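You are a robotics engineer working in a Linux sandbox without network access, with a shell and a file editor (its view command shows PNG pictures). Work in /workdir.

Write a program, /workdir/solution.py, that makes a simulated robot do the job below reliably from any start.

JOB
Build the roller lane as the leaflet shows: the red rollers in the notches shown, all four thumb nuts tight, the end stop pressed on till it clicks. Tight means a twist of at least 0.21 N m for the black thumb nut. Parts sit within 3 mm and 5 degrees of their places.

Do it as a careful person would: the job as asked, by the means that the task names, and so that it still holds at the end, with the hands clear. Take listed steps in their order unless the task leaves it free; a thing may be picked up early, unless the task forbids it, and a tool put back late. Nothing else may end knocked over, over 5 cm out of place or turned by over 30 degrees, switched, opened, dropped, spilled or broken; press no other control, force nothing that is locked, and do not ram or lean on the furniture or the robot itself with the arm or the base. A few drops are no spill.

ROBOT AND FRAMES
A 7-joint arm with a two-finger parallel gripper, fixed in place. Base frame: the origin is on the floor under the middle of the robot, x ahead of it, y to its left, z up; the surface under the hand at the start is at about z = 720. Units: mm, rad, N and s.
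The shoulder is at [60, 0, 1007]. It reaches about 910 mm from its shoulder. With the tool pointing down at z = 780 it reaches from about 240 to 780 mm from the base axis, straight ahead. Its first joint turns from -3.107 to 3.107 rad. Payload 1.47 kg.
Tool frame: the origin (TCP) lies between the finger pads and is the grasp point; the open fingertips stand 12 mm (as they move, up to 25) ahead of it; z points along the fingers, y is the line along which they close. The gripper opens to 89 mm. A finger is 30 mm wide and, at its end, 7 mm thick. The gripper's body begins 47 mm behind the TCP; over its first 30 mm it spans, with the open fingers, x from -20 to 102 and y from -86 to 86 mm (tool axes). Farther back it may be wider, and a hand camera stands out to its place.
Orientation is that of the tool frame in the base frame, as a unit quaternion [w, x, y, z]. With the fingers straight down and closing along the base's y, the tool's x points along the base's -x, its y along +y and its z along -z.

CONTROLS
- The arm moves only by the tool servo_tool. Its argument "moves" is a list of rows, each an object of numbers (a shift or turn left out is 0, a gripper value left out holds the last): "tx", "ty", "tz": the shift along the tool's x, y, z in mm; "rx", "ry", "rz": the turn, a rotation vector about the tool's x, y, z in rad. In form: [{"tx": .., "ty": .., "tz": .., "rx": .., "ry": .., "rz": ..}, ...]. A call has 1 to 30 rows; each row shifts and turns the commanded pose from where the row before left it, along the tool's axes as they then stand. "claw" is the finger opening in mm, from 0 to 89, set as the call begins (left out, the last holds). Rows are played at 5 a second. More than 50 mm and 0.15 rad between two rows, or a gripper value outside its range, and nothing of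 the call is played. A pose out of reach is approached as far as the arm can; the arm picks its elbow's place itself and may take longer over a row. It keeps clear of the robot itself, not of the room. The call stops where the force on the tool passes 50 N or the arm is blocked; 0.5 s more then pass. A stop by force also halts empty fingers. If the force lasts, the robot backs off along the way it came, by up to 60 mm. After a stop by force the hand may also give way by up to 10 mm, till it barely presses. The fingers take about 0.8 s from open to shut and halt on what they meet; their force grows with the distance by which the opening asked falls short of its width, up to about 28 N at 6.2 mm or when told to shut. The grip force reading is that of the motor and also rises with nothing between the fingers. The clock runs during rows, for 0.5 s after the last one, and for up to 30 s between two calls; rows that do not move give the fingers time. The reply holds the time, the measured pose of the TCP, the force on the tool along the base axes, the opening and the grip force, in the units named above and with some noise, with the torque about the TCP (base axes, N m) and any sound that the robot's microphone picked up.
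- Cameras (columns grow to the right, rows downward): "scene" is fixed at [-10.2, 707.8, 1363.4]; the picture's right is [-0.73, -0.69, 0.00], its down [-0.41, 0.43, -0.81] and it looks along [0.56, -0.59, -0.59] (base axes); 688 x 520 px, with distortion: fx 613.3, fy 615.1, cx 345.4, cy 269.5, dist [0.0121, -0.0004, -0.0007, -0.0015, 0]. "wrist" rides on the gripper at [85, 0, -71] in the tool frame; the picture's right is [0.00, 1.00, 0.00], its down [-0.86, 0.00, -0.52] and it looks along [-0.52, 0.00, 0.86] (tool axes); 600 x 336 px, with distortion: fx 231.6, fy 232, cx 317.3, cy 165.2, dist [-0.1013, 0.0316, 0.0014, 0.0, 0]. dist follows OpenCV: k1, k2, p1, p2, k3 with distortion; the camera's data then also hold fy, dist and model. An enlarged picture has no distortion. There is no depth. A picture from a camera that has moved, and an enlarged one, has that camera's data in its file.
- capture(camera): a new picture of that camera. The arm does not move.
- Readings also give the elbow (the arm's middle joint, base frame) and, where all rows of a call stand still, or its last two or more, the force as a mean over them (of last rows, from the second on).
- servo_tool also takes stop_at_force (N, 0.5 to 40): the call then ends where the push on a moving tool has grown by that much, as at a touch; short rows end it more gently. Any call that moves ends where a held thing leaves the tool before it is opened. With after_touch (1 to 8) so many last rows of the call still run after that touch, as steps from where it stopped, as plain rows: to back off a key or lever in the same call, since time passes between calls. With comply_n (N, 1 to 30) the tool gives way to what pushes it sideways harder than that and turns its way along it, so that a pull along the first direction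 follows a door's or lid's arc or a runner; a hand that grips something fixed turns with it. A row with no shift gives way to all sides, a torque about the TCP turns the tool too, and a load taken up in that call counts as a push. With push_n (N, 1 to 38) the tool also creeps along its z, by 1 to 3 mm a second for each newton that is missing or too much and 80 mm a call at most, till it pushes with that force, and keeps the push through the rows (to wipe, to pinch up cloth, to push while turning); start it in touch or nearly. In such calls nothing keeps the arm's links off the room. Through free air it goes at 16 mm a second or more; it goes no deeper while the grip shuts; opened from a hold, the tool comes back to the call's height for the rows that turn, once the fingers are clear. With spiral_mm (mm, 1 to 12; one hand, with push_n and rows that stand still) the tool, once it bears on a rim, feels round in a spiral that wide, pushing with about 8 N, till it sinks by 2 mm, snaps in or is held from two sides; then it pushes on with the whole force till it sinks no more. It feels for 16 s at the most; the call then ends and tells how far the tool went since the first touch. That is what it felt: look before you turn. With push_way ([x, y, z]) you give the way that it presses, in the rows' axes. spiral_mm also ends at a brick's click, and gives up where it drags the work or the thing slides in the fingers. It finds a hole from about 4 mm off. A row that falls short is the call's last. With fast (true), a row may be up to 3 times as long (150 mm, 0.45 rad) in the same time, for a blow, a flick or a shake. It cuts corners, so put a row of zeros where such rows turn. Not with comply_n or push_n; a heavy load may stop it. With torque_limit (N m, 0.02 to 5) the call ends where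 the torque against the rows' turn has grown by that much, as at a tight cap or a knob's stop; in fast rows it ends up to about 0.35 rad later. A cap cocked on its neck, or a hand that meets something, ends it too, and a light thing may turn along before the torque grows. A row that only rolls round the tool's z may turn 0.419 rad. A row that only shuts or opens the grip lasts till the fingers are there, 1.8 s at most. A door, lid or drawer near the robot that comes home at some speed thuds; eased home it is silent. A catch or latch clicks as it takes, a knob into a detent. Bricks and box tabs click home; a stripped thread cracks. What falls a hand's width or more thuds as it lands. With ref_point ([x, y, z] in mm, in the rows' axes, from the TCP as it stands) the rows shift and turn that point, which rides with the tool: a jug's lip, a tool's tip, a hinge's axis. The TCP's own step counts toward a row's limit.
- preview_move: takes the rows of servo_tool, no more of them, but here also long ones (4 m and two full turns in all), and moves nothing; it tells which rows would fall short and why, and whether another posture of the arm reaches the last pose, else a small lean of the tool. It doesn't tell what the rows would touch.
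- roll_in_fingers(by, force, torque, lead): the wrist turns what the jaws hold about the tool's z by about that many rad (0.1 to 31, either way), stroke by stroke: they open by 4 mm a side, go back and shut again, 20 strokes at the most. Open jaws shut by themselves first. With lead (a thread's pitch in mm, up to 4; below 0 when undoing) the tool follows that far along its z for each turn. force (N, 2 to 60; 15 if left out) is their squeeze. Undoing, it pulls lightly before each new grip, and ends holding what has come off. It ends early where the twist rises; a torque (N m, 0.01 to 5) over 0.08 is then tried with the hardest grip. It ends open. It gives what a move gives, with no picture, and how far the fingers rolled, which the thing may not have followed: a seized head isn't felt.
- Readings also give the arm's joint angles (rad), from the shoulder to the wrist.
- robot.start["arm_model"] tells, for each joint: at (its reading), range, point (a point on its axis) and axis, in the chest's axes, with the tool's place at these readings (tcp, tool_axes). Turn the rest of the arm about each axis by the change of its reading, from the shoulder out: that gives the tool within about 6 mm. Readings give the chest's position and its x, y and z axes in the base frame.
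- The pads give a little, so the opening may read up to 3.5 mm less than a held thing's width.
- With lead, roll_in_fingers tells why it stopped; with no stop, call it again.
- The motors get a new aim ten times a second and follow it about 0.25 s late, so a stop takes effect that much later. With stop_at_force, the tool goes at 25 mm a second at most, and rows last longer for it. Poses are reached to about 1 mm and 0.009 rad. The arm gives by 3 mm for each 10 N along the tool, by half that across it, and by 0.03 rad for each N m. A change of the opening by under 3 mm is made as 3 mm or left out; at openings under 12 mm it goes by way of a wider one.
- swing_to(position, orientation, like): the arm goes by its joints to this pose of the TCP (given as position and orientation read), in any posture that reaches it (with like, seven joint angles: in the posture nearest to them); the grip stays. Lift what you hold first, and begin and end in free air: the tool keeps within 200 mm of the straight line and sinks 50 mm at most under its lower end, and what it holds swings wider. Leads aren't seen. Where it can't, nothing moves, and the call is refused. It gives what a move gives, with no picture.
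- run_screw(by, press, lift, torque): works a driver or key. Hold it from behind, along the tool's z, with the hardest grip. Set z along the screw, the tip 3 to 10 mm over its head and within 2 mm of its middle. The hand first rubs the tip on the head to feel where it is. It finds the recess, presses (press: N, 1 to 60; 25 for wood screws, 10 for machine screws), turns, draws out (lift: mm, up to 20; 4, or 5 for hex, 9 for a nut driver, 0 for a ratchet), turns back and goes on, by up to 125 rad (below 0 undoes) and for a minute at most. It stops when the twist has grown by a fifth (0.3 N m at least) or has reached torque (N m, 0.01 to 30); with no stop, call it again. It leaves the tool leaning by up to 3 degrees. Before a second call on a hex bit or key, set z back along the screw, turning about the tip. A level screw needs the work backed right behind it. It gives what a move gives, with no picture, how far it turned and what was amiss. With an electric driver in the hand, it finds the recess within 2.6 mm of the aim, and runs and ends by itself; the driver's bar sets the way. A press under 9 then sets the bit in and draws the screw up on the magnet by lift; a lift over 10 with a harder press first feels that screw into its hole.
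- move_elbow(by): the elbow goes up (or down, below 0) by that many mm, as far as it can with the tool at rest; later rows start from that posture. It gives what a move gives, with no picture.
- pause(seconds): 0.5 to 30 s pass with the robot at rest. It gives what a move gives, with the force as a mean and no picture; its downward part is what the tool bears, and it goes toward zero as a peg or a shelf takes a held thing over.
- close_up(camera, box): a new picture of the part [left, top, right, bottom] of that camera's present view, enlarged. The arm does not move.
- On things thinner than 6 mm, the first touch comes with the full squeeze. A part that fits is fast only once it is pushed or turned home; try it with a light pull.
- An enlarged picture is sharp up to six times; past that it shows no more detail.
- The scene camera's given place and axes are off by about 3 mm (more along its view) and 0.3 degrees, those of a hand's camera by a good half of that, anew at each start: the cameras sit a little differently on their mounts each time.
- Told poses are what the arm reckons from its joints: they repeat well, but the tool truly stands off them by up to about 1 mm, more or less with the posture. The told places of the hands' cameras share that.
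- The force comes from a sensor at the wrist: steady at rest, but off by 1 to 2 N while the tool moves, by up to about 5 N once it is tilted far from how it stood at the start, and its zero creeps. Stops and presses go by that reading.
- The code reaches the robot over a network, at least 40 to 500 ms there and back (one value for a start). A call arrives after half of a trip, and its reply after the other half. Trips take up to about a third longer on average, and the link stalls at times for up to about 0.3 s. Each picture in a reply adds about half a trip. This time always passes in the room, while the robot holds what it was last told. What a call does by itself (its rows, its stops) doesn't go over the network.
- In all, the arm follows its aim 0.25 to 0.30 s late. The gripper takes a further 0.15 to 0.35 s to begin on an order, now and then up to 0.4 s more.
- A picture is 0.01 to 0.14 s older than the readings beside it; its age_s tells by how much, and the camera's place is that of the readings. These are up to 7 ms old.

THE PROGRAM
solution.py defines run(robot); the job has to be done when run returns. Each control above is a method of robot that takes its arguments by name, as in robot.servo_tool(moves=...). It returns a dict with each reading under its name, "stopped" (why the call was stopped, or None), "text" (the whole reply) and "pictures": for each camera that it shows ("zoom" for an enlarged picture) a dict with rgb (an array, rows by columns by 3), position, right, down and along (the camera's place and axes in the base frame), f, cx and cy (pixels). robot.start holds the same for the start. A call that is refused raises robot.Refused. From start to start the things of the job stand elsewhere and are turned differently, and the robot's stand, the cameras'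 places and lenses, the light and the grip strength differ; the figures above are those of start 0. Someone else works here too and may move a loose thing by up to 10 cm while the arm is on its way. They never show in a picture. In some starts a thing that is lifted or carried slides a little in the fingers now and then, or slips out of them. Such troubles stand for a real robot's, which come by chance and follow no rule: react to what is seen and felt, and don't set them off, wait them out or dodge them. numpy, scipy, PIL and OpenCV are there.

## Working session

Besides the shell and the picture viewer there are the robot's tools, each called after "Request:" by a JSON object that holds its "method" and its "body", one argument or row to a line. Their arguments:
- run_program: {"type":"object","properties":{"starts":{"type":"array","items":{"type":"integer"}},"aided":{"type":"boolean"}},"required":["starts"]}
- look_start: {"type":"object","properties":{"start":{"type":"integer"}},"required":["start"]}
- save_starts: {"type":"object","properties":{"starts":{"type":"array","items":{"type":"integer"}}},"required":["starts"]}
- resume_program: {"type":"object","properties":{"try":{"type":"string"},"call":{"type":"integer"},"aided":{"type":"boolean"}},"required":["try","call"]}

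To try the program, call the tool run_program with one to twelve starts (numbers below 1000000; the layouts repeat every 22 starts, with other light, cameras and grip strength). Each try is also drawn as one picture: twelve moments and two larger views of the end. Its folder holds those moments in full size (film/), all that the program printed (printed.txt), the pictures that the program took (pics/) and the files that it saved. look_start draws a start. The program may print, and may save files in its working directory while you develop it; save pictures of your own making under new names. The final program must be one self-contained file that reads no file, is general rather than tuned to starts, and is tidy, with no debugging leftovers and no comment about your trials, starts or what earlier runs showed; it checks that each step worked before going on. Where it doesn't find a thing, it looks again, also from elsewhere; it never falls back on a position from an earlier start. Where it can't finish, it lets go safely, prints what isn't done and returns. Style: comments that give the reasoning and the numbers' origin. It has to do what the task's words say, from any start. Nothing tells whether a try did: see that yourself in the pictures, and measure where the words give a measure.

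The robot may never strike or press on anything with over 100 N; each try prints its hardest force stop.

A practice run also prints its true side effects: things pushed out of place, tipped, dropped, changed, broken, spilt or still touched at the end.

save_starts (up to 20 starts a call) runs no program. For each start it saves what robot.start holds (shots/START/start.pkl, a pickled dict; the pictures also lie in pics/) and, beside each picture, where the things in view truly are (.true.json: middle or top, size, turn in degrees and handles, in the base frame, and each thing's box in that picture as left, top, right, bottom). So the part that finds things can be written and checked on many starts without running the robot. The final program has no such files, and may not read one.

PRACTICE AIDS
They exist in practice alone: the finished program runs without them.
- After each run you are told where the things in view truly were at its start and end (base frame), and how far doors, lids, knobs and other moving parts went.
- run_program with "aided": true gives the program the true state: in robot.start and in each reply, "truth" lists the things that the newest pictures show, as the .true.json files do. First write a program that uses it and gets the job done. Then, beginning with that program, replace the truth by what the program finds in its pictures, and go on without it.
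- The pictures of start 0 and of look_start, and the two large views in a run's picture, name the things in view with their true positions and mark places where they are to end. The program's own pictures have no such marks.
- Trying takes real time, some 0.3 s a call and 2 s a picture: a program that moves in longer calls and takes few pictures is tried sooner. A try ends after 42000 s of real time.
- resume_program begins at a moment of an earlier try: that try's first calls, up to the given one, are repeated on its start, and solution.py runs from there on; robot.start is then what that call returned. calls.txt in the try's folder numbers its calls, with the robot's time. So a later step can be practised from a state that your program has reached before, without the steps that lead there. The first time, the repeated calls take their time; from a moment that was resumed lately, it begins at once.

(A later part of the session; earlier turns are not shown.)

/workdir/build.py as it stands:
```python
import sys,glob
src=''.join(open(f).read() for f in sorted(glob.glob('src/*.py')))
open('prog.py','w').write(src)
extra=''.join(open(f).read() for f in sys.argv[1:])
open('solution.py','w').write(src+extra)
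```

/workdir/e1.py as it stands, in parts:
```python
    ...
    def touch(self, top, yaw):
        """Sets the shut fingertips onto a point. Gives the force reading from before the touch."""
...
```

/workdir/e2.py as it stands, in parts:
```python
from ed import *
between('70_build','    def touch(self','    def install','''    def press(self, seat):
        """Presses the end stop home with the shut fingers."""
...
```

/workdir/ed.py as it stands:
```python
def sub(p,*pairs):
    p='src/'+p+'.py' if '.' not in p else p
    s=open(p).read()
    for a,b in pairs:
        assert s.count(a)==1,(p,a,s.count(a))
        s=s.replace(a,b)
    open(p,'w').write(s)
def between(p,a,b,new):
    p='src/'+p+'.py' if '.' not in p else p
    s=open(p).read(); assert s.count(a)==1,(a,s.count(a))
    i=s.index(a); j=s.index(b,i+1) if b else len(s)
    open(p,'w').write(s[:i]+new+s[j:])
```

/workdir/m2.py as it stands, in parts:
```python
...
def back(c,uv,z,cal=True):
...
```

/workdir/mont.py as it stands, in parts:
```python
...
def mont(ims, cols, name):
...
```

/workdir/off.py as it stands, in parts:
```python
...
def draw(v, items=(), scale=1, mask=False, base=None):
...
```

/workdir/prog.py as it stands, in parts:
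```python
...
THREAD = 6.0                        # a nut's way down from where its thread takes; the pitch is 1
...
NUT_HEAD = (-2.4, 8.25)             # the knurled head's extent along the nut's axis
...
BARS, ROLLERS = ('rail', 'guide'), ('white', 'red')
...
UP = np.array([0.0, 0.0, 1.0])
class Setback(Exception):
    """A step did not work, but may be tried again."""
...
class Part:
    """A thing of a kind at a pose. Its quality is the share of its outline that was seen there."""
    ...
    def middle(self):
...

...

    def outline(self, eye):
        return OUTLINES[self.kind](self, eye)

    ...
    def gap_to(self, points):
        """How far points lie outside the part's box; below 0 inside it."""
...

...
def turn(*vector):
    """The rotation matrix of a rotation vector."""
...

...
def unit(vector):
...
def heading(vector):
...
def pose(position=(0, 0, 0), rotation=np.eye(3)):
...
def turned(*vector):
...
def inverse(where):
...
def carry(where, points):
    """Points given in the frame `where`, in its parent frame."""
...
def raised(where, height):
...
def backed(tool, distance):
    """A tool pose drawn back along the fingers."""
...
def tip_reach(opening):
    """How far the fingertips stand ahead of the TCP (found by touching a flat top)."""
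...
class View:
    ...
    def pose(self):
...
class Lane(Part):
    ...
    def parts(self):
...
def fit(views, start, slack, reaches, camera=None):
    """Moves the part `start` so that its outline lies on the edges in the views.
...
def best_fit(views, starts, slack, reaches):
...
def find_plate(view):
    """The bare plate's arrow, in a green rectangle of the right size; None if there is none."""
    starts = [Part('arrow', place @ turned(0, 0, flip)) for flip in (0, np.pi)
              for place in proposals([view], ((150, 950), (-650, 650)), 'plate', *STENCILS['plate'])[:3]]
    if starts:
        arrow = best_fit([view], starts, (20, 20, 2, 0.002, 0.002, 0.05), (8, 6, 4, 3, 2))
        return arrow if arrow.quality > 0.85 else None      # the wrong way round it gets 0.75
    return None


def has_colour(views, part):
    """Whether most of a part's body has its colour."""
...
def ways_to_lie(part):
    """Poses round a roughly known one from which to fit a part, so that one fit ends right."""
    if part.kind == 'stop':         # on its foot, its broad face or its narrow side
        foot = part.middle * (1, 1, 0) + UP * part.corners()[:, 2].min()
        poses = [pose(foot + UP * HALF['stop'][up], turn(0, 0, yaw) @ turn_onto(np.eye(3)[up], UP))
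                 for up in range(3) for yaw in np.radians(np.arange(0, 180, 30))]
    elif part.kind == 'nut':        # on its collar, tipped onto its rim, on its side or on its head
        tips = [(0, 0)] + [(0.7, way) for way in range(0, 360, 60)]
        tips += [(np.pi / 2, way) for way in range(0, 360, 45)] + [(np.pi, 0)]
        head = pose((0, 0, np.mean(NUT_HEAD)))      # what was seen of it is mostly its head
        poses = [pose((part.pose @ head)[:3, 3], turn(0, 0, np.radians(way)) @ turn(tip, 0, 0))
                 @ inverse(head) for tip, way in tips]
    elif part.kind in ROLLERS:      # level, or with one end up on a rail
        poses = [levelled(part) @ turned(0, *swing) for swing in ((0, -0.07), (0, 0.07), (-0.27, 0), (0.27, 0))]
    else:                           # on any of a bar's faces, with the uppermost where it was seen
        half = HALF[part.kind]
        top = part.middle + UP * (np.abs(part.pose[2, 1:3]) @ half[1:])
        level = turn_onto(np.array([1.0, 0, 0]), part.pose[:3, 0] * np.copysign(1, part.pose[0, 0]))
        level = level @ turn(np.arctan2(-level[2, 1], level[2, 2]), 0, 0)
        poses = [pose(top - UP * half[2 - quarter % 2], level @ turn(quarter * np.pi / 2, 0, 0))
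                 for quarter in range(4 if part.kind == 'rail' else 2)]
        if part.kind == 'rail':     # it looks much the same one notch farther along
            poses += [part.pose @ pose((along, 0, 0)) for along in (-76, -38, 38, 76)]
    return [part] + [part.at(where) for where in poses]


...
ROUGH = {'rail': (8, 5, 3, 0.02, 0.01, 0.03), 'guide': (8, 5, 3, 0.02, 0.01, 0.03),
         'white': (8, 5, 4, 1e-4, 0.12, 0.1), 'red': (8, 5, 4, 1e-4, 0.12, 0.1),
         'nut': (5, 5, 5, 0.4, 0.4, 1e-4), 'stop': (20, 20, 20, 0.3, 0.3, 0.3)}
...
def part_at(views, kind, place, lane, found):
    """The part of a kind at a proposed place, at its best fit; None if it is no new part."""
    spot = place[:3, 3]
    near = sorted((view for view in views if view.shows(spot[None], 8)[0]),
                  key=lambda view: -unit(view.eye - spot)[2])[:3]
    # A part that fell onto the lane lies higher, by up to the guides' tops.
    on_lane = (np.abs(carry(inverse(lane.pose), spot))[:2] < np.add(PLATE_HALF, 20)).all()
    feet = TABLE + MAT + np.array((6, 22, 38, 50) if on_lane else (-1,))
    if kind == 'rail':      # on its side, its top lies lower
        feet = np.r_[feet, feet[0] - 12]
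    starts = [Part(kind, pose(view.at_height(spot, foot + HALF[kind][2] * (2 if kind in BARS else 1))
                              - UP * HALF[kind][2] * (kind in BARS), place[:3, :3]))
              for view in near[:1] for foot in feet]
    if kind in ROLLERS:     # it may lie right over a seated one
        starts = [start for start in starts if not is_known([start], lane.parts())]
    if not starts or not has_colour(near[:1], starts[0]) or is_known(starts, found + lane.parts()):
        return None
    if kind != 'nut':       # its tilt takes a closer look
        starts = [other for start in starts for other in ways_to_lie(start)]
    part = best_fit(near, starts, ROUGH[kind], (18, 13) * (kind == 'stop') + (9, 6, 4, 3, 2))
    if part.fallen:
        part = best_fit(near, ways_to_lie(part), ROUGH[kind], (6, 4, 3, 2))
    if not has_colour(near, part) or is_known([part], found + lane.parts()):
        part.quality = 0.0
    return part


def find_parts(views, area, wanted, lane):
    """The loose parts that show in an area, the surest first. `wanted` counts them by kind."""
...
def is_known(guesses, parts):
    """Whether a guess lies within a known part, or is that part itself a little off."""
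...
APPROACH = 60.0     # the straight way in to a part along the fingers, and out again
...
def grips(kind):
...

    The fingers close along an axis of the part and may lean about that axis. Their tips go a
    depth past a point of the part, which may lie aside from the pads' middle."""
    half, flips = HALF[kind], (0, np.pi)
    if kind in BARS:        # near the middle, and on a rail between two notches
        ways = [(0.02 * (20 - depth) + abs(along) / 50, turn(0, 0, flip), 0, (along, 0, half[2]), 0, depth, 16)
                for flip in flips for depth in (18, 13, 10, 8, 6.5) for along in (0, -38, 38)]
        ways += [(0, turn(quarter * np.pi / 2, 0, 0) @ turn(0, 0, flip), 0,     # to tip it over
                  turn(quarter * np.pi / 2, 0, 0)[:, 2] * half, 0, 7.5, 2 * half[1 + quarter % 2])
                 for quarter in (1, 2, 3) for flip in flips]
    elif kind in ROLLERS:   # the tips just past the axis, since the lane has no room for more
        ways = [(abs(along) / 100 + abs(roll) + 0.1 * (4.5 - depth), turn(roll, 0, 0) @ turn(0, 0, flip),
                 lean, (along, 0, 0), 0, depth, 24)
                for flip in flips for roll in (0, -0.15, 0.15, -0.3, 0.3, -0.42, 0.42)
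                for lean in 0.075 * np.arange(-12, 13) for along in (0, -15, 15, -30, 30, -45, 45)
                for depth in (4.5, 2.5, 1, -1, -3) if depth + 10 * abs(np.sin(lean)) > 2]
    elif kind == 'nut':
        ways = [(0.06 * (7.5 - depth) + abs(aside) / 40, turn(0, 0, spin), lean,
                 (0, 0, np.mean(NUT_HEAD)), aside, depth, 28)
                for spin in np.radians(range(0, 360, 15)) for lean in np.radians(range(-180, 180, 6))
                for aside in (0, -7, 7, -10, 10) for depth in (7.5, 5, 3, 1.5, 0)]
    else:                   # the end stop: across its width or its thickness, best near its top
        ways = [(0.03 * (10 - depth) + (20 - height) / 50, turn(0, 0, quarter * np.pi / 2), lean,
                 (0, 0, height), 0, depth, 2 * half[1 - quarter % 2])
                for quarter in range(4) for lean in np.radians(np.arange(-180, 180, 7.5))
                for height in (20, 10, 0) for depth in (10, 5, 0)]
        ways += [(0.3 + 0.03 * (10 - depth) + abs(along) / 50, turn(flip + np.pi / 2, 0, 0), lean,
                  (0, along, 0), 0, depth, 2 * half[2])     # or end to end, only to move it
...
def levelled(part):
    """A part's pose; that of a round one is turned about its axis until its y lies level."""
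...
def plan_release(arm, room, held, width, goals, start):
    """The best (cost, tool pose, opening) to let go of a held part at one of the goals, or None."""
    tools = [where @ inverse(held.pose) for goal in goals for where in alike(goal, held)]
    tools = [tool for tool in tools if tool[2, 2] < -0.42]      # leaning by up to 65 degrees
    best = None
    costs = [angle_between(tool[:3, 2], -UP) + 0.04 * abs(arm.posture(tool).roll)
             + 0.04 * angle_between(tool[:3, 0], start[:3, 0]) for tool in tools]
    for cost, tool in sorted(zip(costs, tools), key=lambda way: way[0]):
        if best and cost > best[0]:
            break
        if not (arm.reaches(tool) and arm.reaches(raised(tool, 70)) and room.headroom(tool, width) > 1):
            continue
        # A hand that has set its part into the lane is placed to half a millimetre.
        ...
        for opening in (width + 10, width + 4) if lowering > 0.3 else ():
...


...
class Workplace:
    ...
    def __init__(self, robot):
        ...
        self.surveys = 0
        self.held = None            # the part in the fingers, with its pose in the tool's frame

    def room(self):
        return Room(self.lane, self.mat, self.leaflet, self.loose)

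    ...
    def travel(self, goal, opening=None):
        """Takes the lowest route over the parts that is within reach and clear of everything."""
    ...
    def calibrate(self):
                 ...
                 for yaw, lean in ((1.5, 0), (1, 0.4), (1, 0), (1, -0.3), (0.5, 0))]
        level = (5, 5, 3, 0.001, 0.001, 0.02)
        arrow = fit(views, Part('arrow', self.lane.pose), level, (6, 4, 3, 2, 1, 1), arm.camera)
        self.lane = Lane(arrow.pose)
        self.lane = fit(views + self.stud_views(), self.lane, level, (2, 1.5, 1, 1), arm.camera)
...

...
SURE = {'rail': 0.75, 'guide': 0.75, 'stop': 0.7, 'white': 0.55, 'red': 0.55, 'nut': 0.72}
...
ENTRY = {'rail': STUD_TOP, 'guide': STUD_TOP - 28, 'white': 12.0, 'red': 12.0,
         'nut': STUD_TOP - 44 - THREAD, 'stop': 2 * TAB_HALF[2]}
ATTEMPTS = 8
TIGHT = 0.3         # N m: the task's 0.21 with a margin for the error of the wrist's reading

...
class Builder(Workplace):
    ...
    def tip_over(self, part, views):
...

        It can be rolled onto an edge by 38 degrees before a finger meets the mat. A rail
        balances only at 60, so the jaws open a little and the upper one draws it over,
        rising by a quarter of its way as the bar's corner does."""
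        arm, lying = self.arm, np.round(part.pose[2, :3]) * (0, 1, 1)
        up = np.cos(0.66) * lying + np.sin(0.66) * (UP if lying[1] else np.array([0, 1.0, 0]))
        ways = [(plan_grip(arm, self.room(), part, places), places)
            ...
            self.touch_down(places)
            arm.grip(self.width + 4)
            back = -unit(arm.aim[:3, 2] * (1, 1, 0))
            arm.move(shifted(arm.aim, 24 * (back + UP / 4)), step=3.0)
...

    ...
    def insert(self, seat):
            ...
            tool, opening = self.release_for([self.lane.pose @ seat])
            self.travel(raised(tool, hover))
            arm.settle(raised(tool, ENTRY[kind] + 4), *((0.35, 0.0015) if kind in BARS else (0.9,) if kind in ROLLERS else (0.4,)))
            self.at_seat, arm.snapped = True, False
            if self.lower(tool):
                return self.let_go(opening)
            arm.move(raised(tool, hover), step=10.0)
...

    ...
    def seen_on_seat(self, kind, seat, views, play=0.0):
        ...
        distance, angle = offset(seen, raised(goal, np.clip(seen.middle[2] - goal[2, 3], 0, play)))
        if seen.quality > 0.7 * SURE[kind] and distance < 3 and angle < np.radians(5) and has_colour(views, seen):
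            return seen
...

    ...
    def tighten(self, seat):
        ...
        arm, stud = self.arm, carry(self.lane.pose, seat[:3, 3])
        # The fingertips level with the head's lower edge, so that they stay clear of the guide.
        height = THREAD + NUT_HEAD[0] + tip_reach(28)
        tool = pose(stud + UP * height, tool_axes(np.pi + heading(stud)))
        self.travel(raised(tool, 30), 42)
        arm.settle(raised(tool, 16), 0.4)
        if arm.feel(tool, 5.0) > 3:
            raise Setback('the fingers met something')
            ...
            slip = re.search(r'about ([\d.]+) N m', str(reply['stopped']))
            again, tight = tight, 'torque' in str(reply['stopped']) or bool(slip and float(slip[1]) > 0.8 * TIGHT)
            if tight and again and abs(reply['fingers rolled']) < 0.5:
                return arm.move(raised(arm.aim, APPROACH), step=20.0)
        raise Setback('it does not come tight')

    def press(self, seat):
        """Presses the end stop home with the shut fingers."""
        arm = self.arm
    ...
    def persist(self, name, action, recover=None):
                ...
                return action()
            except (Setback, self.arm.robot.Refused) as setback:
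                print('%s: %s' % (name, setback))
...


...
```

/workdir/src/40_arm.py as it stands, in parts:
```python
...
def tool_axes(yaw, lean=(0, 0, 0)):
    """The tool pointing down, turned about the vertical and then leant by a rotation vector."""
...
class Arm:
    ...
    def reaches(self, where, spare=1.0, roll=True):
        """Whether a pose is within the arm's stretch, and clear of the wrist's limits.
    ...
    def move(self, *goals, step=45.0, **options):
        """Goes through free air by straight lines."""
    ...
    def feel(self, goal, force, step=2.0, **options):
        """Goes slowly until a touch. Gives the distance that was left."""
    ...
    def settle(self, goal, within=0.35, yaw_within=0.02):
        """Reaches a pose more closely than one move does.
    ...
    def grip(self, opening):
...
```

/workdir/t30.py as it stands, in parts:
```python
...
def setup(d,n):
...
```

```bash
cd /workdir && python3 - <<'E'
from ed import *
sub('30_find',
("""    if part.fallen:
        part = best_fit(near, ways_to_lie(part), ROUGH[kind], (6, 4, 3, 2))
    if not has_colour(near, part) or is_known([part], found + lane.parts()):
        part.quality = 0.0
""","""    if part.fallen or (kind in ROLLERS and on_lane):
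        part = best_fit(near, ways_to_lie(part), ROUGH[kind], (6, 4, 3, 2))
    if not has_colour(near, part) or is_known([part], found + lane.parts()) or not lane.could_bear(part):
        part.quality = 0.0
"""))
sub('20_view',
("""    def outline(self, eye):
        \"\"\"What shows of the rim""","""    def could_bear(self, part):
        \"\"\"False for a roller that would hang in the air, or balance along a rail or a roller.\"\"\"
        beneath = (other for other in self.parts() if other.gap_to(np.r_[part.middle[:2], other.middle[2]]) < 3)
        balanced = any(abs(other.pose[:3, 0] @ part.pose[:3, 0]) > 0.93 for other in beneath)
        return part.kind not in ROLLERS or not (balanced or part.middle[2] > self.middle[2] + 48)

    def outline(self, eye):
        \"\"\"What shows of the rim"""))
E
python3 build.py dev_log.py
(timeout 500 python3 t29.py 026_start28 white 1 2 3 4 > v/o1.txt; timeout 500 python3 t29.py 026_start23 white 4 5 6 7 8 9 >> v/o1.txt ) &  timeout 500 python3 t29.py 026_start22 white 3 4 5 6 7 8 12 15 16 > v/o2.txt; wait; cat v/o1.txt v/o2.txt | cut -c1-200
```

```text
start28 1 v90 [4] 27s w [-405,-62,5] 0.75; w [-340,217,6] 0.75; w [374,243,8] 0.70; w [-138,32,29] 0.64; w [112,74,39] 0.51; w [198,-120,4] 0.44; w [170,-117,5] 0.42
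start28 2 v117 [2] 29s w [-135,33,14] 0.71; w [-10,138,7] 0.70; w [425,-142,8] 0.57; w [360,-161,5] 0.46; w [121,-154,5] 0.43
start28 3 v130 [2] 24s w [-138,31,30] 0.78; w [-10,138,5] 0.74; w [397,-140,5] 0.59; w [349,-101,6] 0.47; w [163,-70,41] 0.47
start28 4 v151 [2] 29s w [-121,22,28] 0.76; w [-330,-35,4] 0.73; w [418,-141,3] 0.61; w [75,-73,40] 0.55; w [36,-73,32] 0.54; w [168,-73,42] 0.51; w [-15,-13,44] 0.50; w [199,-118,2] 0.45; w [178,12,3
start23 4 v112 [8] 25s w [343,167,2] 0.77; w [-416,-59,0] 0.75; w [343,115,3] 0.73; w [230,18,11] 0.72; w [343,220,3] 0.71; w [-339,114,5] 0.69; w [-341,219,3] 0.64; w [-341,166,4] 0.63; w [468,-144,1
start23 5 v159 [4] 22s w [241,12,8] 0.83; w [-176,-37,8] 0.77; w [-338,216,6] 0.62; w [-339,165,7] 0.58; w [74,1,39] 0.56; w [458,-144,1] 0.54; w [-159,269,10] 0.50; w [199,-18,13] 0.47; w [77,220,2] 
start23 6 v179 [3] 27s w [241,12,7] 0.80; w [-121,2,9] 0.72; w [171,-74,40] 0.66; w [-341,218,4] 0.61; w [461,-143,1] 0.53; w [353,-153,3] 0.52; w [89,81,40] 0.50; w [83,220,1] 0.46; w [-66,219,9] 0.4
start23 7 v212 [3] 37s w [-120,1,10] 0.72; w [241,12,10] 0.72; w [-340,218,3] 0.70; w [-161,275,-5] 0.51; w [466,-147,2] 0.50; w [22,220,5] 0.46; w [-88,270,2] 0.44; w [223,264,1] 0.43; w [112,72,39] 
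start23 8 v229 [2] 33s w [-130,3,23] 0.84; w [241,12,8] 0.78; w [-341,217,6] 0.65; w [200,-3,13] 0.60; w [177,1,43] 0.56; w [426,-141,2] 0.52; w [163,67,34] 0.50; w [-8,223,4] 0.47; w [74,220,3] 0.45
start23 9 v244 [2] 39s w [-342,219,3] 0.68; w [242,13,9] 0.66; w [163,-72,40] 0.56; w [469,-144,2] 0.54; w [-100,268,6] 0.52; w [7,220,5] 0.48; w [-126,218,12] 0.47; w [184,-164,4] 0.46; w [-131,21,11
start22 3 v92 [7] 24s w [-339,8,4] 0.83; w [-339,112,6] 0.79; w [151,0,30] 0.76; w [340,217,6] 0.74; w [-339,217,5] 0.72; w [-376,165,6] 0.70; w [282,274,1] 0.68; w [159,-154,5] 0.51; w [390,-137,6] 0
start22 4 v133 [3] 31s w [151,-2,31] 0.76; w [282,278,1] 0.59; w [174,-75,39] 0.55; w [-123,-19,19] 0.53; w [200,-120,6] 0.44
start22 5 v148 [3] 22s w [153,-2,34] 0.68; w [283,280,0] 0.58; w [70,-69,39] 0.56; w [419,-140,7] 0.52; w [73,-1,39] 0.50; w [163,-69,44] 0.46; w [-32,0,42] 0.44; w [-65,-48,45] 0.44; w [-127,-25,13] 
start22 6 v170 [2] 29s w [-133,13,28] 0.69; w [151,-19,32] 0.63; w [219,264,1] 0.50; w [159,-155,5] 0.49; w [-90,-51,41] 0.46; w [-120,294,10] 0.43
start22 7 v187 [2] 31s w [154,-2,36] 0.67; w [-171,-76,46] 0.60; w [-129,14,14] 0.57; w [211,265,0] 0.55; w [-343,267,-1] 0.52; w [122,74,39] 0.51; w [-70,-2,42] 0.45; w [174,-117,6] 0.43
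start22 8 v205 [2] 24s w [-133,13,28] 0.79; w [151,-2,31] 0.74; w [353,-101,5] 0.43; w [103,286,9] 0.42
start22 12 v271 [2] 34s w [-135,15,29] 0.81; w [154,-1,34] 0.65; w [220,264,1] 0.47
start22 15 v340 [1] 45s w [150,-4,42] 0.65; w [318,-148,4] 0.61; w [-43,78,43] 0.49; w [408,-144,6] 0.48; w [-281,264,1] 0.47; w [-26,292,7] 0.44
start22 16 v356 [1] 32s w [151,-1,31] 0.78; w [389,-140,5] 0.63; w [157,-148,6] 0.56; w [-75,-2,43] 0.52; w [356,-101,6] 0.45; w [-39,-48,45] 0.43; w [69,-3,46] 0.43; w [-37,-1,43] 0.42
```

```bash
cd /workdir && cat > t31.py <<'E'
from t30 import *
ims=[]
for d,n in (('23',6),('22',7)):
    vs,lane,area,b=setup('runs/026_start'+d,n)
    F=find_parts(vs,area,{'white':3},lane)
    on=[p for p in F if abs(carry(inverse(lane.pose),p.middle)[1])<95 and abs(carry(inverse(lane.pose),p.middle)[0])<230]
    for p in on: print(d,carry(inverse(lane.pose),p.middle).round(),(inverse(lane.pose)@p.pose)[:3,0],round(p.quality,2))
    ims.append(draw(vs[1],on,1.3))
mont(ims,2,'v/a.png')
E
timeout 300 python3 t31.py
```

```text
23 [-121.    2.    9.] [ 0.63  0.78 -0.01] 0.72
23 [171. -74.  40.] [ 0.9  -0.02 -0.44] 0.66
23 [89. 81. 40.] [0.84 0.14 0.53] 0.5
23 [-56.  14.  40.] [ 0.03 -0.84  0.54] 0.44
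22 [154.  -2.  36.] [ 0.01 -1.    0.03] 0.67
22 [-171.  -76.   46.] [0.91 0.01 0.41] 0.6
22 [-129.   14.   14.] [0.24 0.97 0.1 ] 0.57
22 [122.  74.  39.] [0.93 0.09 0.37] 0.51
22 [-70.  -2.  42.] [ 0.31 -0.83 -0.47] 0.45
```

View /workdir/v/a.png

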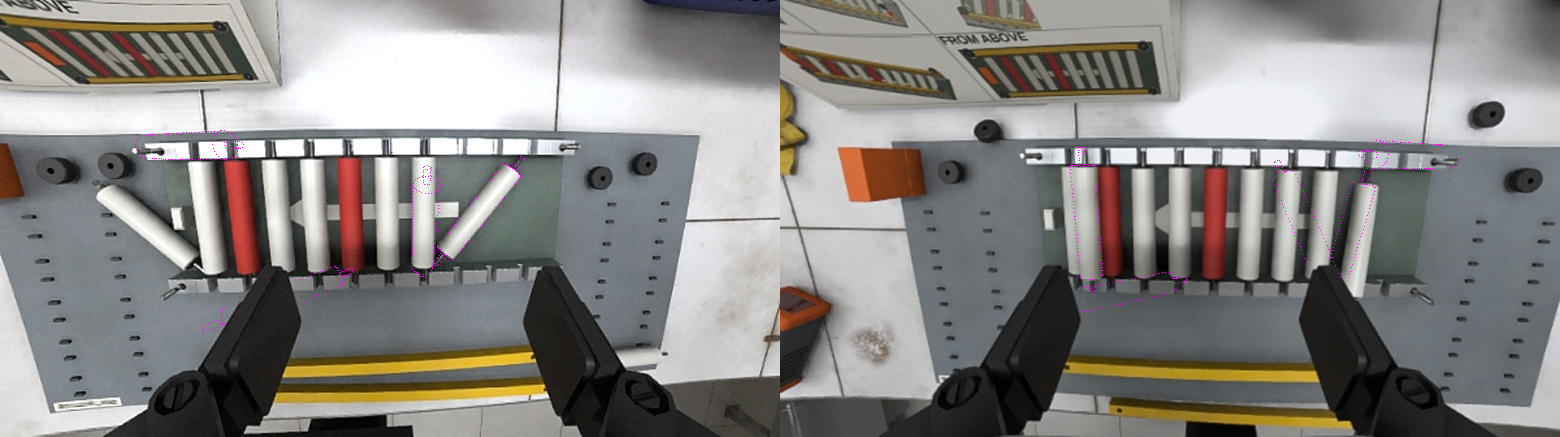

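```bash
cd /workdir && python3 - <<'E'
from ed import *
sub('30_find',
("""        poses = [levelled(part) @ turned(0, *swing) for swing in ((0, -0.07), (0, 0.07), (-0.27, 0), (0.27, 0))]
""","""        poses = [pose(part.middle, turn(0, 0, heading(part.pose[:3, 0]) + yaw) @ turn(0, pitch, 0))
                 for yaw, pitch in ((-0.07, 0), (0.07, 0), (0, -0.27), (0, 0.27))]
"""))
between('20_view','    def could_bear','    def outline(self, eye):\n        """What shows of the rim','''    def could_bear(self, roller):
        """False if a roller would hang in the air, or balance along a rail or another roller."""
        along = unit(roller.pose[:3, 0] * (1, 1, 0))
        return roller.middle[2] < self.middle[2] + 48 and not any(
            abs(part.pose[:3, 0] @ along) > 0.93 and part.gap_to(np.r_[roller.middle[:2], part.middle[2]]) < 3
            for part in self.parts())

''')
sub('30_find',
("""    if not has_colour(near, part) or is_known([part], found + lane.parts()) or not lane.could_bear(part):
        part.quality = 0.0
""","""    if (not has_colour(near, part) or is_known([part], found + lane.parts())
            or (kind in ROLLERS and not lane.could_bear(part))):
        part.quality = 0.0
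"""))
sub('50_plan',
("""* half, 0, 7.5, 2 * half[1 + quarter % 2])""","""* half, 0, 10, 2 * half[1 + quarter % 2])"""),
("""        ways = [(abs(along) / 100 + abs(roll) + 0.1 * (4.5 - depth), turn(roll, 0, 0) @ turn(0, 0, flip),
                 lean, (along, 0, 0), 0, depth, 24)
                for flip in flips for roll in (0, -0.15, 0.15, -0.3, 0.3, -0.42, 0.42)
                for lean in 0.075 * np.arange(-12, 13) for along in (0, -15, 15, -30, 30, -45, 45)
                for depth in (4.5, 2.5, 1, -1, -3) if depth + 10 * abs(np.sin(lean)) > 2]
""","""        ways = [(abs(along) / 100 + abs(roll) + 0.1 * (4.5 - depth), turn(roll, 0, 0) @ turn(0, 0, flip),
                 lean, (along, 0, 0), 0, depth, 24)
                for flip in flips for roll in (0, -0.15, 0.15, -0.3, 0.3, -0.42, 0.42)
                for lean in 0.075 * np.arange(-12, 13) for along in (0, -15, 15, -30, 30, -45, 45)
                for depth in (4.5, 2.5, 1, -1, -3) if depth + 10 * abs(np.sin(lean)) > 2]
        # One that rests on two others leaves less room still: the tips go down until they touch.
        ways += [(2 - depth / 4, turn(0, 0, flip), 0, (0, 0, 0), 0, depth, 24)
                 for flip in flips for depth in (1.5, 0, -1.5)]
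"""),
("""tool[2, 2] < -0.42]      # leaning by up to 65 degrees""","""tool[2, 2] < -0.34]      # leaning by up to 70 degrees"""))
sub('60_job',
("""        level = (5, 5, 3, 0.001, 0.001, 0.02)
        arrow = fit(views, Part('arrow', self.lane.pose), level, (6, 4, 3, 2, 1, 1), arm.camera)
""","""        level = (5, 5, 0.3, 0.001, 0.001, 0.02)     # pictures alone tell its height less well
        arrow = fit(views, Part('arrow', self.lane.pose), level, (6, 4, 3, 2, 1, 1), arm.camera)
"""))
sub('30_find',
("""starts, (20, 20, 2, 0.002, 0.002, 0.05), (8, 6, 4, 3, 2))""","""starts, (20, 20, 0.1, 0.002, 0.002, 0.05), (8, 6, 4, 3, 2))"""))
sub('70_build',
("""        self.held = None
        self.arm.grip(opening)
        self.arm.move(backed(self.arm.aim, APPROACH), step=20.0)
""","""        arm, self.held = self.arm, None
        arm.grip(opening)
        # A hand that leans toward the robot may not reach all the way back.
        ways = (backed(arm.aim, distance) for distance in (APPROACH, 45, 30))
        arm.move(next((way for way in ways if arm.reaches(way, 0.5, roll=False)), backed(arm.aim, 20)), step=20.0)
"""),
("""        It can be rolled onto an edge by 38 degrees before a finger meets the mat. A rail
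        balances only at 60, so the jaws open a little and the upper one draws it over,
        rising by a quarter of its way as the bar's corner does.\"\"\"""",
"""        It can be rolled onto an edge by 29 degrees before a finger meets the mat. A rail
        balances only at 60, so the jaws open a little and the upper one draws it over,
        rising by a quarter of its way as the bar's corner does.\"\"\""""),
("np.cos(0.66) * lying + np.sin(0.66) *","np.cos(0.5) * lying + np.sin(0.5) *"),
("arm.grip(self.width + 4)\n            back","arm.grip(self.width + 3)\n            back"),
("""            self.travel(raised(tool, hover))
            arm.settle(raised(tool, ENTRY[kind] + 4), *((0.35, 0.0015) if kind in BARS else (0.9,) if kind in ROLLERS else (0.4,)))
""","""            self.travel(raised(tool, hover))
            if arm.feel(raised(tool, ENTRY[kind] + 6), 6.0, step=4.0) > 4:
                raise Setback('something is in its way')
            arm.settle(raised(tool, ENTRY[kind] + 4), *PRECISION[kind])
"""),
("""ATTEMPTS = 8
""","""# How closely it is lined up there, in mm and rad. A bar's holes leave 1 mm round studs that are
# 410 mm apart, while the notches' chamfers lead a roller in.
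PRECISION = {'rail': (0.35, 0.0015), 'guide': (0.35, 0.0015), 'white': (0.9, 0.02),
             'red': (0.9, 0.02), 'nut': (0.4, 0.02), 'stop': (0.4, 0.02)}
ATTEMPTS = 8
"""),
("if seen.quality > 0.7 * SURE[kind] and distance < 3","if seen.quality > SURE[kind] + 0.03 and distance < 3"),
("""        # The fingertips level with the head's lower edge, so that they stay clear of the guide.
        height = THREAD + NUT_HEAD[0] + tip_reach(28)
        tool = pose(stud + UP * height, tool_axes(np.pi + heading(stud)))
        self.travel(raised(tool, 30), 42)
        arm.settle(raised(tool, 16), 0.4)
""","""        # With their tips 8 mm over the guide, the fingers hold the head all the way down.
        tool = pose(stud + UP * tip_reach(28), tool_axes(np.pi + heading(stud)))
        self.travel(raised(tool, 34), 42)
        arm.settle(raised(tool, 20), 0.4)
"""),
("""            again, tight = tight, 'torque' in str(reply['stopped']) or bool(slip and float(slip[1]) > 0.8 * TIGHT)
            if tight and again and abs(reply['fingers rolled']) < 0.5:
                return arm.move(raised(arm.aim, APPROACH), step=20.0)
""","""            again, tight = tight, 'torque' in str(reply['stopped']) or bool(slip and float(slip[1]) > 0.8 * TIGHT)
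            if tight and again and abs(reply['fingers rolled']) < 0.5:
                return arm.move(raised(arm.aim, APPROACH), step=20.0)
            if arm.opening < 30:
                raise Setback('the fingers missed it')
            arm.move(tool)      # the hand wanders by a millimetre or two in each call
"""),
("""            except (Setback, self.arm.robot.Refused) as setback:""",
"""            # A picture that shows too little can also leave the arithmetic without an answer.
            except (Setback, self.arm.robot.Refused, ValueError, LookupError, ArithmeticError, cv2.error) as setback:"""))
E
grep -n "def settle" -A3 src/40_arm.py; cat resume.py; cat dev_resume.py; cat dev_x.py
```

```text
168:    def settle(self, goal, within=0.35, yaw_within=0.02):
169-        """Reaches a pose more closely than one move does.
170-
171-        The controller ignores errors under about 0.7 mm and 0.005 rad, and what is left stays
"""python3 resume.py dir call [extra dev file] : builds solution.py that goes on from a saved state"""
import sys,pickle,subprocess
d,call=sys.argv[1],int(sys.argv[2])
S=pickle.load(open(d+'/states.pkl','rb'))[call]
open('dev_resume.py','w').write('''
STATE = %r
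CALLS[0] = %d
def _init(self, robot):
    self.__dict__.update(thaw(STATE).__dict__)
    self.arm.robot = robot; CUR['arm'] = self.arm
    self.arm.__dict__.setdefault('snapped', False)
    self.arm.note(robot.pause(seconds=0.5))
    for k, v in DEFAULTS.items(): self.__dict__.setdefault(k, v)
Builder.__init__ = _init
DEFAULTS = {'failed': [], 'doubtful': [], 'surveys': 1}
Builder.prepare = lambda self: self.todo
if STATE['d'].get('in_recover'):
    def _prep(self):
        self.recover(); return self.todo
    Builder.prepare = _prep
''' % (S,call))
subprocess.run(['python3','build.py','dev_log.py','dev_resume.py']+sys.argv[3:])

STATE = {'__cls': 'Builder', 'd': {'arm': {'__cls': 'Arm', 'd': {'robot': None, 'snapped': False, 'reply': {'stopped': None, 'clock': 309.1, 'joint angles': [0.304, 0.419, -0.88, 2.033, 0.415, 0.874, -2.374]}, 'tool': {'__arr': [[0.002828842995212577, 0.9999959988076447, -4.00119235532178e-06, 503.2], [0.9999919976152895, -0.002828842995212577, -0.0028288429952125736, -251.1], [-0.0028288429952125736, 4.00119235532178e-06, -0.9999959988076448, 850.1], [0.0, 0.0, 0.0, 1.0]]}, 'opening': 25.6, 'aim': {'__arr': [[0.0009253553345912339, 0.9999995718586415, -1.9632689399242408e-07, 503.05345264611464], [0.999999481831718, -0.0009253553345912339, -0.0004243274681941665, -251.0023803702667], [-0.0004243274681941665, 1.9632689399242403e-07, -0.9999999099730765, 850.0262148362995], [0.0, 0.0, 0.0, 1.0]]}, 'camera': {'__cls': 'Camera', 'd': {'lens': {'position': {'__arr': [369.2, -88.8, 1069.6]}, 'right': {'__arr': [0.0016, 1.0, 0.0009]}, 'down': {'__arr': [0.8561, -0.0018, 0.5168]}, 'along': {'__arr': [0.5168, 0.0, -0.8561]}, 'f': 231.6, 'cx': 317.3, 'cy': 165.2, 'fy': 232.0, 'dist': {'__arr': [-0.1013, 0.0316, 0.0014, 0.0, 0.0]}, 'model': 'radial', 'age_s':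 0.081, 'rgb': (336, 600, 3)}, 'error': {'__arr': [[0.9999985448022314, 0.0012396696360075252, 0.001172012206651275, 1.297785715907278], [-0.0012388739404052339, 0.9999990018053871, -0.0006793964882443248, 0.5491267266104034], [-0.001172853263952347, 0.0006779435242073898, 0.9999990824034782, -0.5835124416313894], [0.0, 0.0, 0.0, 1.0]]}, 'gains': {'__arr': [0.9426847696304321, 0.9469696879386902, 0.9680541753768921]}}}, 'mount': {'__arr': [[-0.001970657819432756, -0.856205670412063, -0.5166313641872593, 85.1859686776844], [0.9999978028036625, -0.0020565650813443976, -0.00040611317824682864, 0.048098894228218114], [-0.0007147696174707943, -0.5166310293568281, 0.8562078419461585, -70.11703378595621], [0.0, 0.0, 0.0, 1.0]]}, 'shoulder': {'__arr': [60.0, -0.1, 1007.1]}, 'wrist_back': 246.7980658482329, 'wrist_aside': 75.97061730413455, 'upper': 297.66160316708635, 'fore': 351.17092704265826, 'crank': 0.22277626446214752, 'holding': False}}, 'lane': {'__cls': 'Lane', 'd': {'kind': 'lane', 'pose': {'__arr': [[0.00046272203492287345, -0.9999998233488377, -0.0003730825793665505, 574.0430129183097], [0.9999998914916495, 0.00046270189358944304, 5.4070766572913114e-05, 20.053494659329075], [-5.3898131005365306e-05, -0.00037310755861910563, 0.9999999289428679, 731.235556670865], [0.0, 0.0, 0.0, 1.0]]}, 'quality': 0.9591194968553459, 'built': [{'__cls': 'Part', 'd': {'kind': 'rail', 'pose': {'__arr': [[0.9999887616577787, 0.0016777206412049179, -0.004434164137064594, 0.5239728230005518], [-0.0016820687266169557, 0.9999981080169758, -0.0009770400537951632, -71.30106935348215], [0.004432516547435671, 0.0009844876423083053, 0.9999896917374388, 13.60553088079837], [0.0, 0.0, 0.0, 1.0]]}, 'quality': 0.9680851063829787}}], 'bare': False}}, 'mat': {'__cls': 'Part', 'd': {'kind': 'mat', 'pose':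 {'__arr': [[0.00036774900195873315, -0.9999998627422192, -0.00037319728465021017, 491.35764098123406], [0.9999999309098343, 0.00036772873695619306, 5.436820999077652e-05, 20.551580612318595], [-5.423096716225092e-05, -0.0003732172527209021, 0.9999999288839397, 725.2052372309099], [0.0, 0.0, 0.0, 1.0]]}, 'quality': 0.6890855457227139}}, 'leaflet': {'__arr': [[-0.006286252597108511, 0.517552659677388, -0.8556282647792482, 729.4855354260269], [-0.9999637614873662, 0.0016588531837799336, 0.008350084918931086, 189.64787860465498], [0.005740970329486195, 0.8556497488265725, 0.5175234763686567, 760.8505682836889], [0.0, 0.0, 0.0, 1.0]]}, 'loose': [{'__cls': 'Part', 'd': {'kind': 'guide', 'pose': {'__arr': [[0.0007097761611101349, -0.9999979715638566, 0.0018849631225009368, 377.1750013242795], [0.9999993709815038, 0.0007114116827044578, 0.0008671389821904471, 20.84249541776198], [-0.0008684782080412132, 0.001884346462246362, 0.9999978474896895, 733.8178923192701], [0.0, 0.0, 0.0, 1.0]]}, 'quality': 1.0}}, {'__cls': 'Part', 'd': {'kind': 'stop', 'pose': {'__arr': [[0.003292856098968394, -0.9999880533157794, -0.0036125232773493365, 627.761811325935], [0.9999687570156488, 0.00331871033810929, -0.007174339988469936, 412.3973888584406], [0.007186243197242763, -0.003588786342153992, 0.9999677387402558, 759.1373253202696], [0.0, 0.0, 0.0, 1.0]]}, 'quality': 0.9941860465116279}}, {'__cls': 'Part', 'd': {'kind': 'guide', 'pose': {'__arr': [[0.03541812095950548, -0.999372551128133, -0.00024649410751776736, 300.3940850187977], [0.9993725269998467, 0.035418036472464144, 0.00033907281731785667, -43.154671718802746], [-0.0003301297291708199, -0.00025834876117844594, 0.9999999121351358, 727.8522517938245], [0.0, 0.0, 0.0, 1.0]]}, 'quality': 0.9813374805598756}}, {'__cls': 'Part', 'd': {'kind':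 'nut', 'pose': {'__arr': [[0.9977749126065868, -0.0001688153523523523, 0.06667229765273532, 650.8120906548662], [-0.00028037241805337645, 0.9999773285696482, 0.006727833084794221, -313.1452492682025], [-0.06667192185789549, -0.006731556141522315, 0.9977522442909803, 733.3761231237296], [0.0, 0.0, 0.0, 1.0]]}, 'quality': 0.8611111111111112}}, {'__cls': 'Part', 'd': {'kind': 'white', 'pose': {'__arr': [[0.008317850121683327, -0.999965227399941, -0.000597796233916695, 565.3320060005171], [0.9998606812002971, 0.008325629275920616, -0.014467276413953437, 360.1181849358147], [0.014471750378962889, -0.0004773763127826776, 0.999895164781201, 735.6749454913577], [0.0, 0.0, 0.0, 1.0]]}, 'quality': 0.8266129032258065}}, {'__cls': 'Part', 'd': {'kind': 'red', 'pose': {'__arr': [[0.0007674167773653776, -0.9999996852158877, -0.00020159269830610966, 513.4206776206055], [0.9999867261977646, 0.0007684339062190042, -0.005094795148871328, -319.059475538452], [0.005094948455775388, -0.00019768019112991243, 0.9999870011269022, 737.6676601053817], [0.0, 0.0, 0.0, 1.0]]}, 'quality': 0.7961432506887053}}, {'__cls': 'Part', 'd': {'kind': 'nut', 'pose': {'__arr': [[0.9995149725468215, 0.00037311722249985476, -0.031139692327714075, 697.9464110580167], [0.00036505313681217514, 0.9997191419265505, 0.023696075663465866, -261.78176336758617], [0.03113978790765482, -0.023695950058600087, 0.999234114489636, 728.1396705387148], [0.0, 0.0, 0.0, 1.0]]}, 'quality': 0.7848101265822784}}, {'__cls': 'Part', 'd': {'kind': 'red', 'pose': {'__arr': [[0.0004275652094636725, -0.9999999085939095, -4.047786306656269e-07, 513.4776436719585], [0.9999999034491172, 0.0004275652483239705, -0.0001014382310424065, 359.56849131035347], [0.00010143839483960903, -3.614071331078838e-07, 0.9999999948550607, 737.9568976669427],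 [0.0, 0.0, 0.0, 1.0]]}, 'quality': 0.7810810810810811}}, {'__cls': 'Part', 'd': {'kind': 'white', 'pose': {'__arr': [[0.0019870493129411516, -0.999998025804015, -4.806348020957503e-06, 564.272702630964], [0.9999831222003358, 0.001987045939358177, -0.005459575340908763, -321.8703538356967], [0.005459574113071369, 6.042178529753657e-06, 0.9999850963959392, 733.0926464560563], [0.0, 0.0, 0.0, 1.0]]}, 'quality': 0.7688888888888888}}, {'__cls': 'Part', 'd': {'kind': 'white', 'pose': {'__arr': [[0.0007429749779182241, -0.999999720030698, -8.90320638063501e-05, 357.33918202832723], [0.9999996165515849, 0.000742933623709037, 0.0004636230301779474, 360.57206968420286], [-0.0004635567554639434, -8.937648997784902e-05, 0.9999998885634824, 736.6202650491622], [0.0, 0.0, 0.0, 1.0]]}, 'quality': 0.7621621621621621}}, {'__cls': 'Part', 'd': {'kind': 'white', 'pose': {'__arr': [[-0.0020116064447366576, -0.9999979763093918, 2.8576782547288826e-05, 462.1586178718452], [0.9999979500845579, -0.002011612985736396, -0.00023073768122755276, 360.27998217568154], [0.00023079469971274276, 2.8112570560696973e-05, 0.9999999729717447, 737.3625327106472], [0.0, 0.0, 0.0, 1.0]]}, 'quality': 0.7331536388140162}}, {'__cls': 'Part', 'd': {'kind': 'nut', 'pose': {'__arr': [[0.9942777126322466, 0.0008330832305243379, -0.1068229195216007, 674.3176541006846], [0.004027503774014404, 0.9989663274157341, 0.04527754303041058, 301.87381996563903], [0.10675021956013793, -0.04544868162940926, 0.9932465997736973, 730.5048649951011], [0.0, 0.0, 0.0, 1.0]]}, 'quality': 0.7058823529411765}}, {'__cls': 'Part', 'd': {'kind': 'white', 'pose': {'__arr': [[-0.000633897874242671, -0.9999997990864686, -7.124349525697443e-07, 461.22384694801156], [0.9999958376862875, -0.0006338973684414822, 0.0028147440783394748, -318.59938735152383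], [-0.0028147439644299454, 1.0718283005307348e-06, 0.9999960385997869, 737.7120031931294], [0.0, 0.0, 0.0, 1.0]]}, 'quality': 0.7018970189701897}}, {'__cls': 'Part', 'd': {'kind': 'white', 'pose': {'__arr': [[0.0011137485997834704, -0.9999993716335762, 0.00012765778141750556, 356.66734497168534], [0.9999898475883773, 0.0011142953628364097, 0.0043661271189222245, -318.891389553681], [-0.004366266623868407, 0.00012279371741797738, 0.9999904602732328, 736.7001807300212], [0.0, 0.0, 0.0, 1.0]]}, 'quality': 0.6982758620689655}}, {'__cls': 'Part', 'd': {'kind': 'nut', 'pose': {'__arr': [[0.9990361895203603, 0.010245705058490234, 0.042681583340984965, 627.2720537636742], [0.005840082306573166, 0.9327050346945571, -0.36059286140199365, 353.7462161566857], [-0.043503855774993896, 0.3604945821829773, 0.9317462480468753, 731.6184029039997], [0.0, 0.0, 0.0, 1.0]]}, 'quality': 0.6962025316455697}}, {'__cls': 'Part', 'd': {'kind': 'white', 'pose': {'__arr': [[-0.15704282938503156, -0.9875873847996723, -0.002950783504024565, 407.8211885734414], [0.9874362848999843, -0.15707042095655713, 0.017276172129479923, -356.00155133724843], [-0.017525210459830864, -0.00020061174860182922, 0.9998464015803953, 737.7854017980721], [0.0, 0.0, 0.0, 1.0]]}, 'quality': 0.5799373040752351}}, {'__cls': 'Part', 'd': {'kind': 'white', 'pose': {'__arr': [[-0.03589017263615143, -0.9993555657891369, 0.0005904527260157348, 286.3472068067109], [0.9991990789667465, -0.0358950014024536, -0.017684724095208156, 299.54181590960513], [0.017694521755419943, -4.472798079131824e-05, 0.9998434386939061, 732.7860209302362], [0.0, 0.0, 0.0, 1.0]]}, 'quality': 0.5686274509803921}}], 'doubtful': [{'__cls': 'Part', 'd': {'kind': 'white', 'pose': {'__arr': [[-0.008115910823045561, -0.9999640812461946, -0.002442991806534726, 715.9949569551609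], [0.9980732677451336, -0.008250802598789702, 0.061495336969780934, 436.41702960541204], [-0.06151328477705833, -0.0019391941445427222, 0.9981043809752596, 736.1179298005918], [0.0, 0.0, 0.0, 1.0]]}, 'quality': 0.5214007782101168}}, {'__cls': 'Part', 'd': {'kind': 'white', 'pose': {'__arr': [[0.0032960295317282498, -0.9999943459310078, 0.000666554830303298, 471.96432500614605], [0.9998848217405603, 0.003285792060958516, -0.014817112518303937, -139.26721246275275], [0.014814838580757873, 0.0007153156981135084, 0.9998899983904622, 742.6345202183805], [0.0, 0.0, 0.0, 1.0]]}, 'quality': 0.49415204678362573}}, {'__cls': 'Part', 'd': {'kind': 'white', 'pose': {'__arr': [[-0.02239400932064007, -0.9997471264768747, -0.0020473025616487427, 471.52316334321085], [0.9987859290415534, -0.022462259211285952, 0.043841930383208536, 95.87624011333321], [-0.04387683096063559, -0.001063020393429097, 0.999036382566969, 741.1784691836701], [0.0, 0.0, 0.0, 1.0]]}, 'quality': 0.48214285714285715}}, {'__cls': 'Part', 'd': {'kind': 'white', 'pose': {'__arr': [[0.04868162205349744, -0.9988133021286906, -0.0014447023989877703, 286.0018201564373], [0.9976550350473459, 0.04869473613030203, -0.04809629630105901, 95.20462526480323], [0.048109569930726195, 0.0009000910962060534, 0.9988416586812441, 739.1943134669283], [0.0, 0.0, 0.0, 1.0]]}, 'quality': 0.47941176470588237}}, {'__cls': 'Part', 'd': {'kind': 'white', 'pose': {'__arr': [[-0.010510459684236844, -0.9999447310492147, 0.00025511593400941754, 309.327913597725], [0.9999014209615309, -0.010507628340074954, 0.009313329467922786, -321.7976287756301], [-0.009310134066556583, 0.00035297815882456336, 0.9999565974631509, 732.9257817101017], [0.0, 0.0, 0.0, 1.0]]}, 'quality': 0.4792243767313019}}, {'__cls': 'Part', 'd': {'kind': 'white', 'pose': {'__arr':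 [[-0.024184525371233435, -0.9997074913797701, 0.00020102670174106273, 309.9749364869586], [0.9986000350215951, -0.024148270743055453, 0.04706199182981099, 239.19308271588386], [-0.047043371344295364, 0.001338917206827709, 0.9988919503696462, 732.4385496470118], [0.0, 0.0, 0.0, 1.0]]}, 'quality': 0.4599406528189911}}, {'__cls': 'Part', 'd': {'kind': 'white', 'pose': {'__arr': [[0.05485922340551496, -0.9984935348646553, -0.0010613391679054056, 281.79548234203776], [0.9982462656764222, 0.05486925718097767, -0.022220658844552477, -53.613700531710485], [0.022245419088478807, 0.0001595302267933529, 0.9997525273184783, 742.1024688766199], [0.0, 0.0, 0.0, 1.0]]}, 'quality': 0.44884488448844884}}, {'__cls': 'Part', 'd': {'kind': 'white', 'pose': {'__arr': [[0.004221373340641559, -0.9999909910575113, 0.00044475941282185507, 472.55578108412146], [0.9998256188292993, 0.004228765157565284, 0.018189268205481533, 179.94500073953438], [-0.018190985122518797, 0.0003678981632664062, 0.9998344626543005, 742.5466446096268], [0.0, 0.0, 0.0, 1.0]]}, 'quality': 0.4361111111111111}}, {'__cls': 'Part', 'd': {'kind': 'white', 'pose': {'__arr': [[0.00031864814556204423, -0.9999999096138161, 0.000281488398505574, 472.54397576391426], [0.9999248853257457, 0.0003220731326908324, 0.012252345701612826, -22.252424617681417], [-0.012252435254020378, 0.00027756306735961597, 0.9999248975743577, 743.1946534136426], [0.0, 0.0, 0.0, 1.0]]}, 'quality': 0.428169014084507}}], 'refuted': [], 'surveys': 3, 'held': None, 'origin': {'__arr': [[0.0018322647210358665, -0.9999949698231512, 0.0025890412099989976, 417.52602856601237], [0.9999971177162648, 0.0018282392860194047, -0.0015563098265905322, 20.259460198331492], [0.001551568611223664, 0.0025918853192378514, 0.9999954373722595, 740.2012418002324], [0.0, 0.0, 0.0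, 1.0]]}, 'width': 16, 'at_seat': False, 'failed': [], 'todo': [('rail', {'__arr': [[1.0, 0.0, 0.0, 0.0], [0.0, 1.0, 0.0, -71.0], [0.0, 0.0, 1.0, 14.0], [0.0, 0.0, 0.0, 1.0]]}), ('rail', {'__arr': [[1.0, 0.0, 0.0, 0.0], [0.0, 1.0, 0.0, 71.0], [0.0, 0.0, 1.0, 14.0], [0.0, 0.0, 0.0, 1.0]]}), ('red', {'__arr': [[6.123233995736766e-17, -1.0, 0.0, 133.0], [1.0, 6.123233995736766e-17, 0.0, 0.0], [0.0, 0.0, 1.0, 19.3], [0.0, 0.0, 0.0, 1.0]]}), ('red', {'__arr': [[6.123233995736766e-17, -1.0, 0.0, 19.0], [1.0, 6.123233995736766e-17, 0.0, 0.0], [0.0, 0.0, 1.0, 19.3], [0.0, 0.0, 0.0, 1.0]]}), ('white', {'__arr': [[6.123233995736766e-17, -1.0, 0.0, 171.0], [1.0, 6.123233995736766e-17, 0.0, 0.0], [0.0, 0.0, 1.0, 19.3], [0.0, 0.0, 0.0, 1.0]]}), ('white', {'__arr': [[6.123233995736766e-17, -1.0, 0.0, 95.0], [1.0, 6.123233995736766e-17, 0.0, 0.0], [0.0, 0.0, 1.0, 19.3], [0.0, 0.0, 0.0, 1.0]]}), ('white', {'__arr': [[6.123233995736766e-17, -1.0, 0.0, 57.0], [1.0, 6.123233995736766e-17, 0.0, 0.0], [0.0, 0.0, 1.0, 19.3], [0.0, 0.0, 0.0, 1.0]]}), ('white', {'__arr': [[6.123233995736766e-17, -1.0, 0.0, -19.0], [1.0, 6.123233995736766e-17, 0.0, 0.0], [0.0, 0.0, 1.0, 19.3], [0.0, 0.0, 0.0, 1.0]]}), ('white', {'__arr': [[6.123233995736766e-17, -1.0, 0.0, -57.0], [1.0, 6.123233995736766e-17, 0.0, 0.0], [0.0, 0.0, 1.0, 19.3], [0.0, 0.0, 0.0, 1.0]]}), ('white', {'__arr': [[6.123233995736766e-17, -1.0, 0.0, -95.0], [1.0, 6.123233995736766e-17, 0.0, 0.0], [0.0, 0.0, 1.0, 19.3], [0.0, 0.0, 0.0, 1.0]]}), ('white', {'__arr': [[6.123233995736766e-17, -1.0, 0.0, -133.0], [1.0, 6.123233995736766e-17, 0.0, 0.0], [0.0, 0.0, 1.0, 19.3], [0.0, 0.0, 0.0, 1.0]]}), ('white', {'__arr': [[6.123233995736766e-17, -1.0, 0.0, -171.0], [1.0, 6.123233995736766e-17, 0.0, 0.0], [0.0, 0.0, 1.0, 19.3], [0.0, 0.0, 0.0, 1.0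]]}), ('guide', {'__arr': [[1.0, 0.0, 0.0, 0.0], [0.0, 1.0, 0.0, -71.0], [0.0, 0.0, 1.0, 36.0], [0.0, 0.0, 0.0, 1.0]]}), ('guide', {'__arr': [[1.0, 0.0, 0.0, 0.0], [0.0, 1.0, 0.0, 71.0], [0.0, 0.0, 1.0, 36.0], [0.0, 0.0, 0.0, 1.0]]}), ('nut', {'__arr': [[1.0, 0.0, 0.0, 205.0], [0.0, 1.0, 0.0, 71.0], [0.0, 0.0, 1.0, 52.25], [0.0, 0.0, 0.0, 1.0]]}), ('nut', {'__arr': [[1.0, 0.0, 0.0, -205.0], [0.0, 1.0, 0.0, 71.0], [0.0, 0.0, 1.0, 52.25], [0.0, 0.0, 0.0, 1.0]]}), ('nut', {'__arr': [[1.0, 0.0, 0.0, -205.0], [0.0, 1.0, 0.0, -71.0], [0.0, 0.0, 1.0, 52.25], [0.0, 0.0, 0.0, 1.0]]}), ('nut', {'__arr': [[1.0, 0.0, 0.0, 205.0], [0.0, 1.0, 0.0, -71.0], [0.0, 0.0, 1.0, 52.25], [0.0, 0.0, 0.0, 1.0]]}), ('stop', {'__arr': [[1.0, 0.0, 0.0, 205.0], [0.0, 1.0, 0.0, 0.0], [0.0, 0.0, 1.0, 33.0], [0.0, 0.0, 0.0, 1.0]]})], 'in_recover': True}}
CALLS[0] = 154
def _init(self, robot):
    self.__dict__.update(thaw(STATE).__dict__)
    self.arm.robot = robot; CUR['arm'] = self.arm
    self.arm.__dict__.setdefault('snapped', False)
    self.arm.note(robot.pause(seconds=0.5))
    for k, v in DEFAULTS.items(): self.__dict__.setdefault(k, v)
Builder.__init__ = _init
DEFAULTS = {'failed': [], 'doubtful': [], 'surveys': 1}
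Builder.prepare = lambda self: self.todo
if STATE['d'].get('in_recover'):
    def _prep(self):
        self.recover(); return self.todo
    Builder.prepare = _prep
ATTEMPTS = 3
def _prep2(self):
    self.survey()
    self.persist('rail', lambda: self.install(*self.todo[1]), self.recover)
    # throw a guide onto its side, then try to stand it up again
    part, views = self.inspect(max([p for p in self.loose if p.kind == 'guide'], key=lambda p: p.middle[0]))
    part = part.at(part.pose @ turned(np.pi / 2, 0, 0)); self.loose[-1] = part
    self.tip_over(part, views)
    self.recover()
    for part in [p for p in self.loose if p.fallen]:
        part, views = self.inspect(part)
        self.tip_over(part, views)
        self.survey()
    return []
Builder.prepare = _prep2
```

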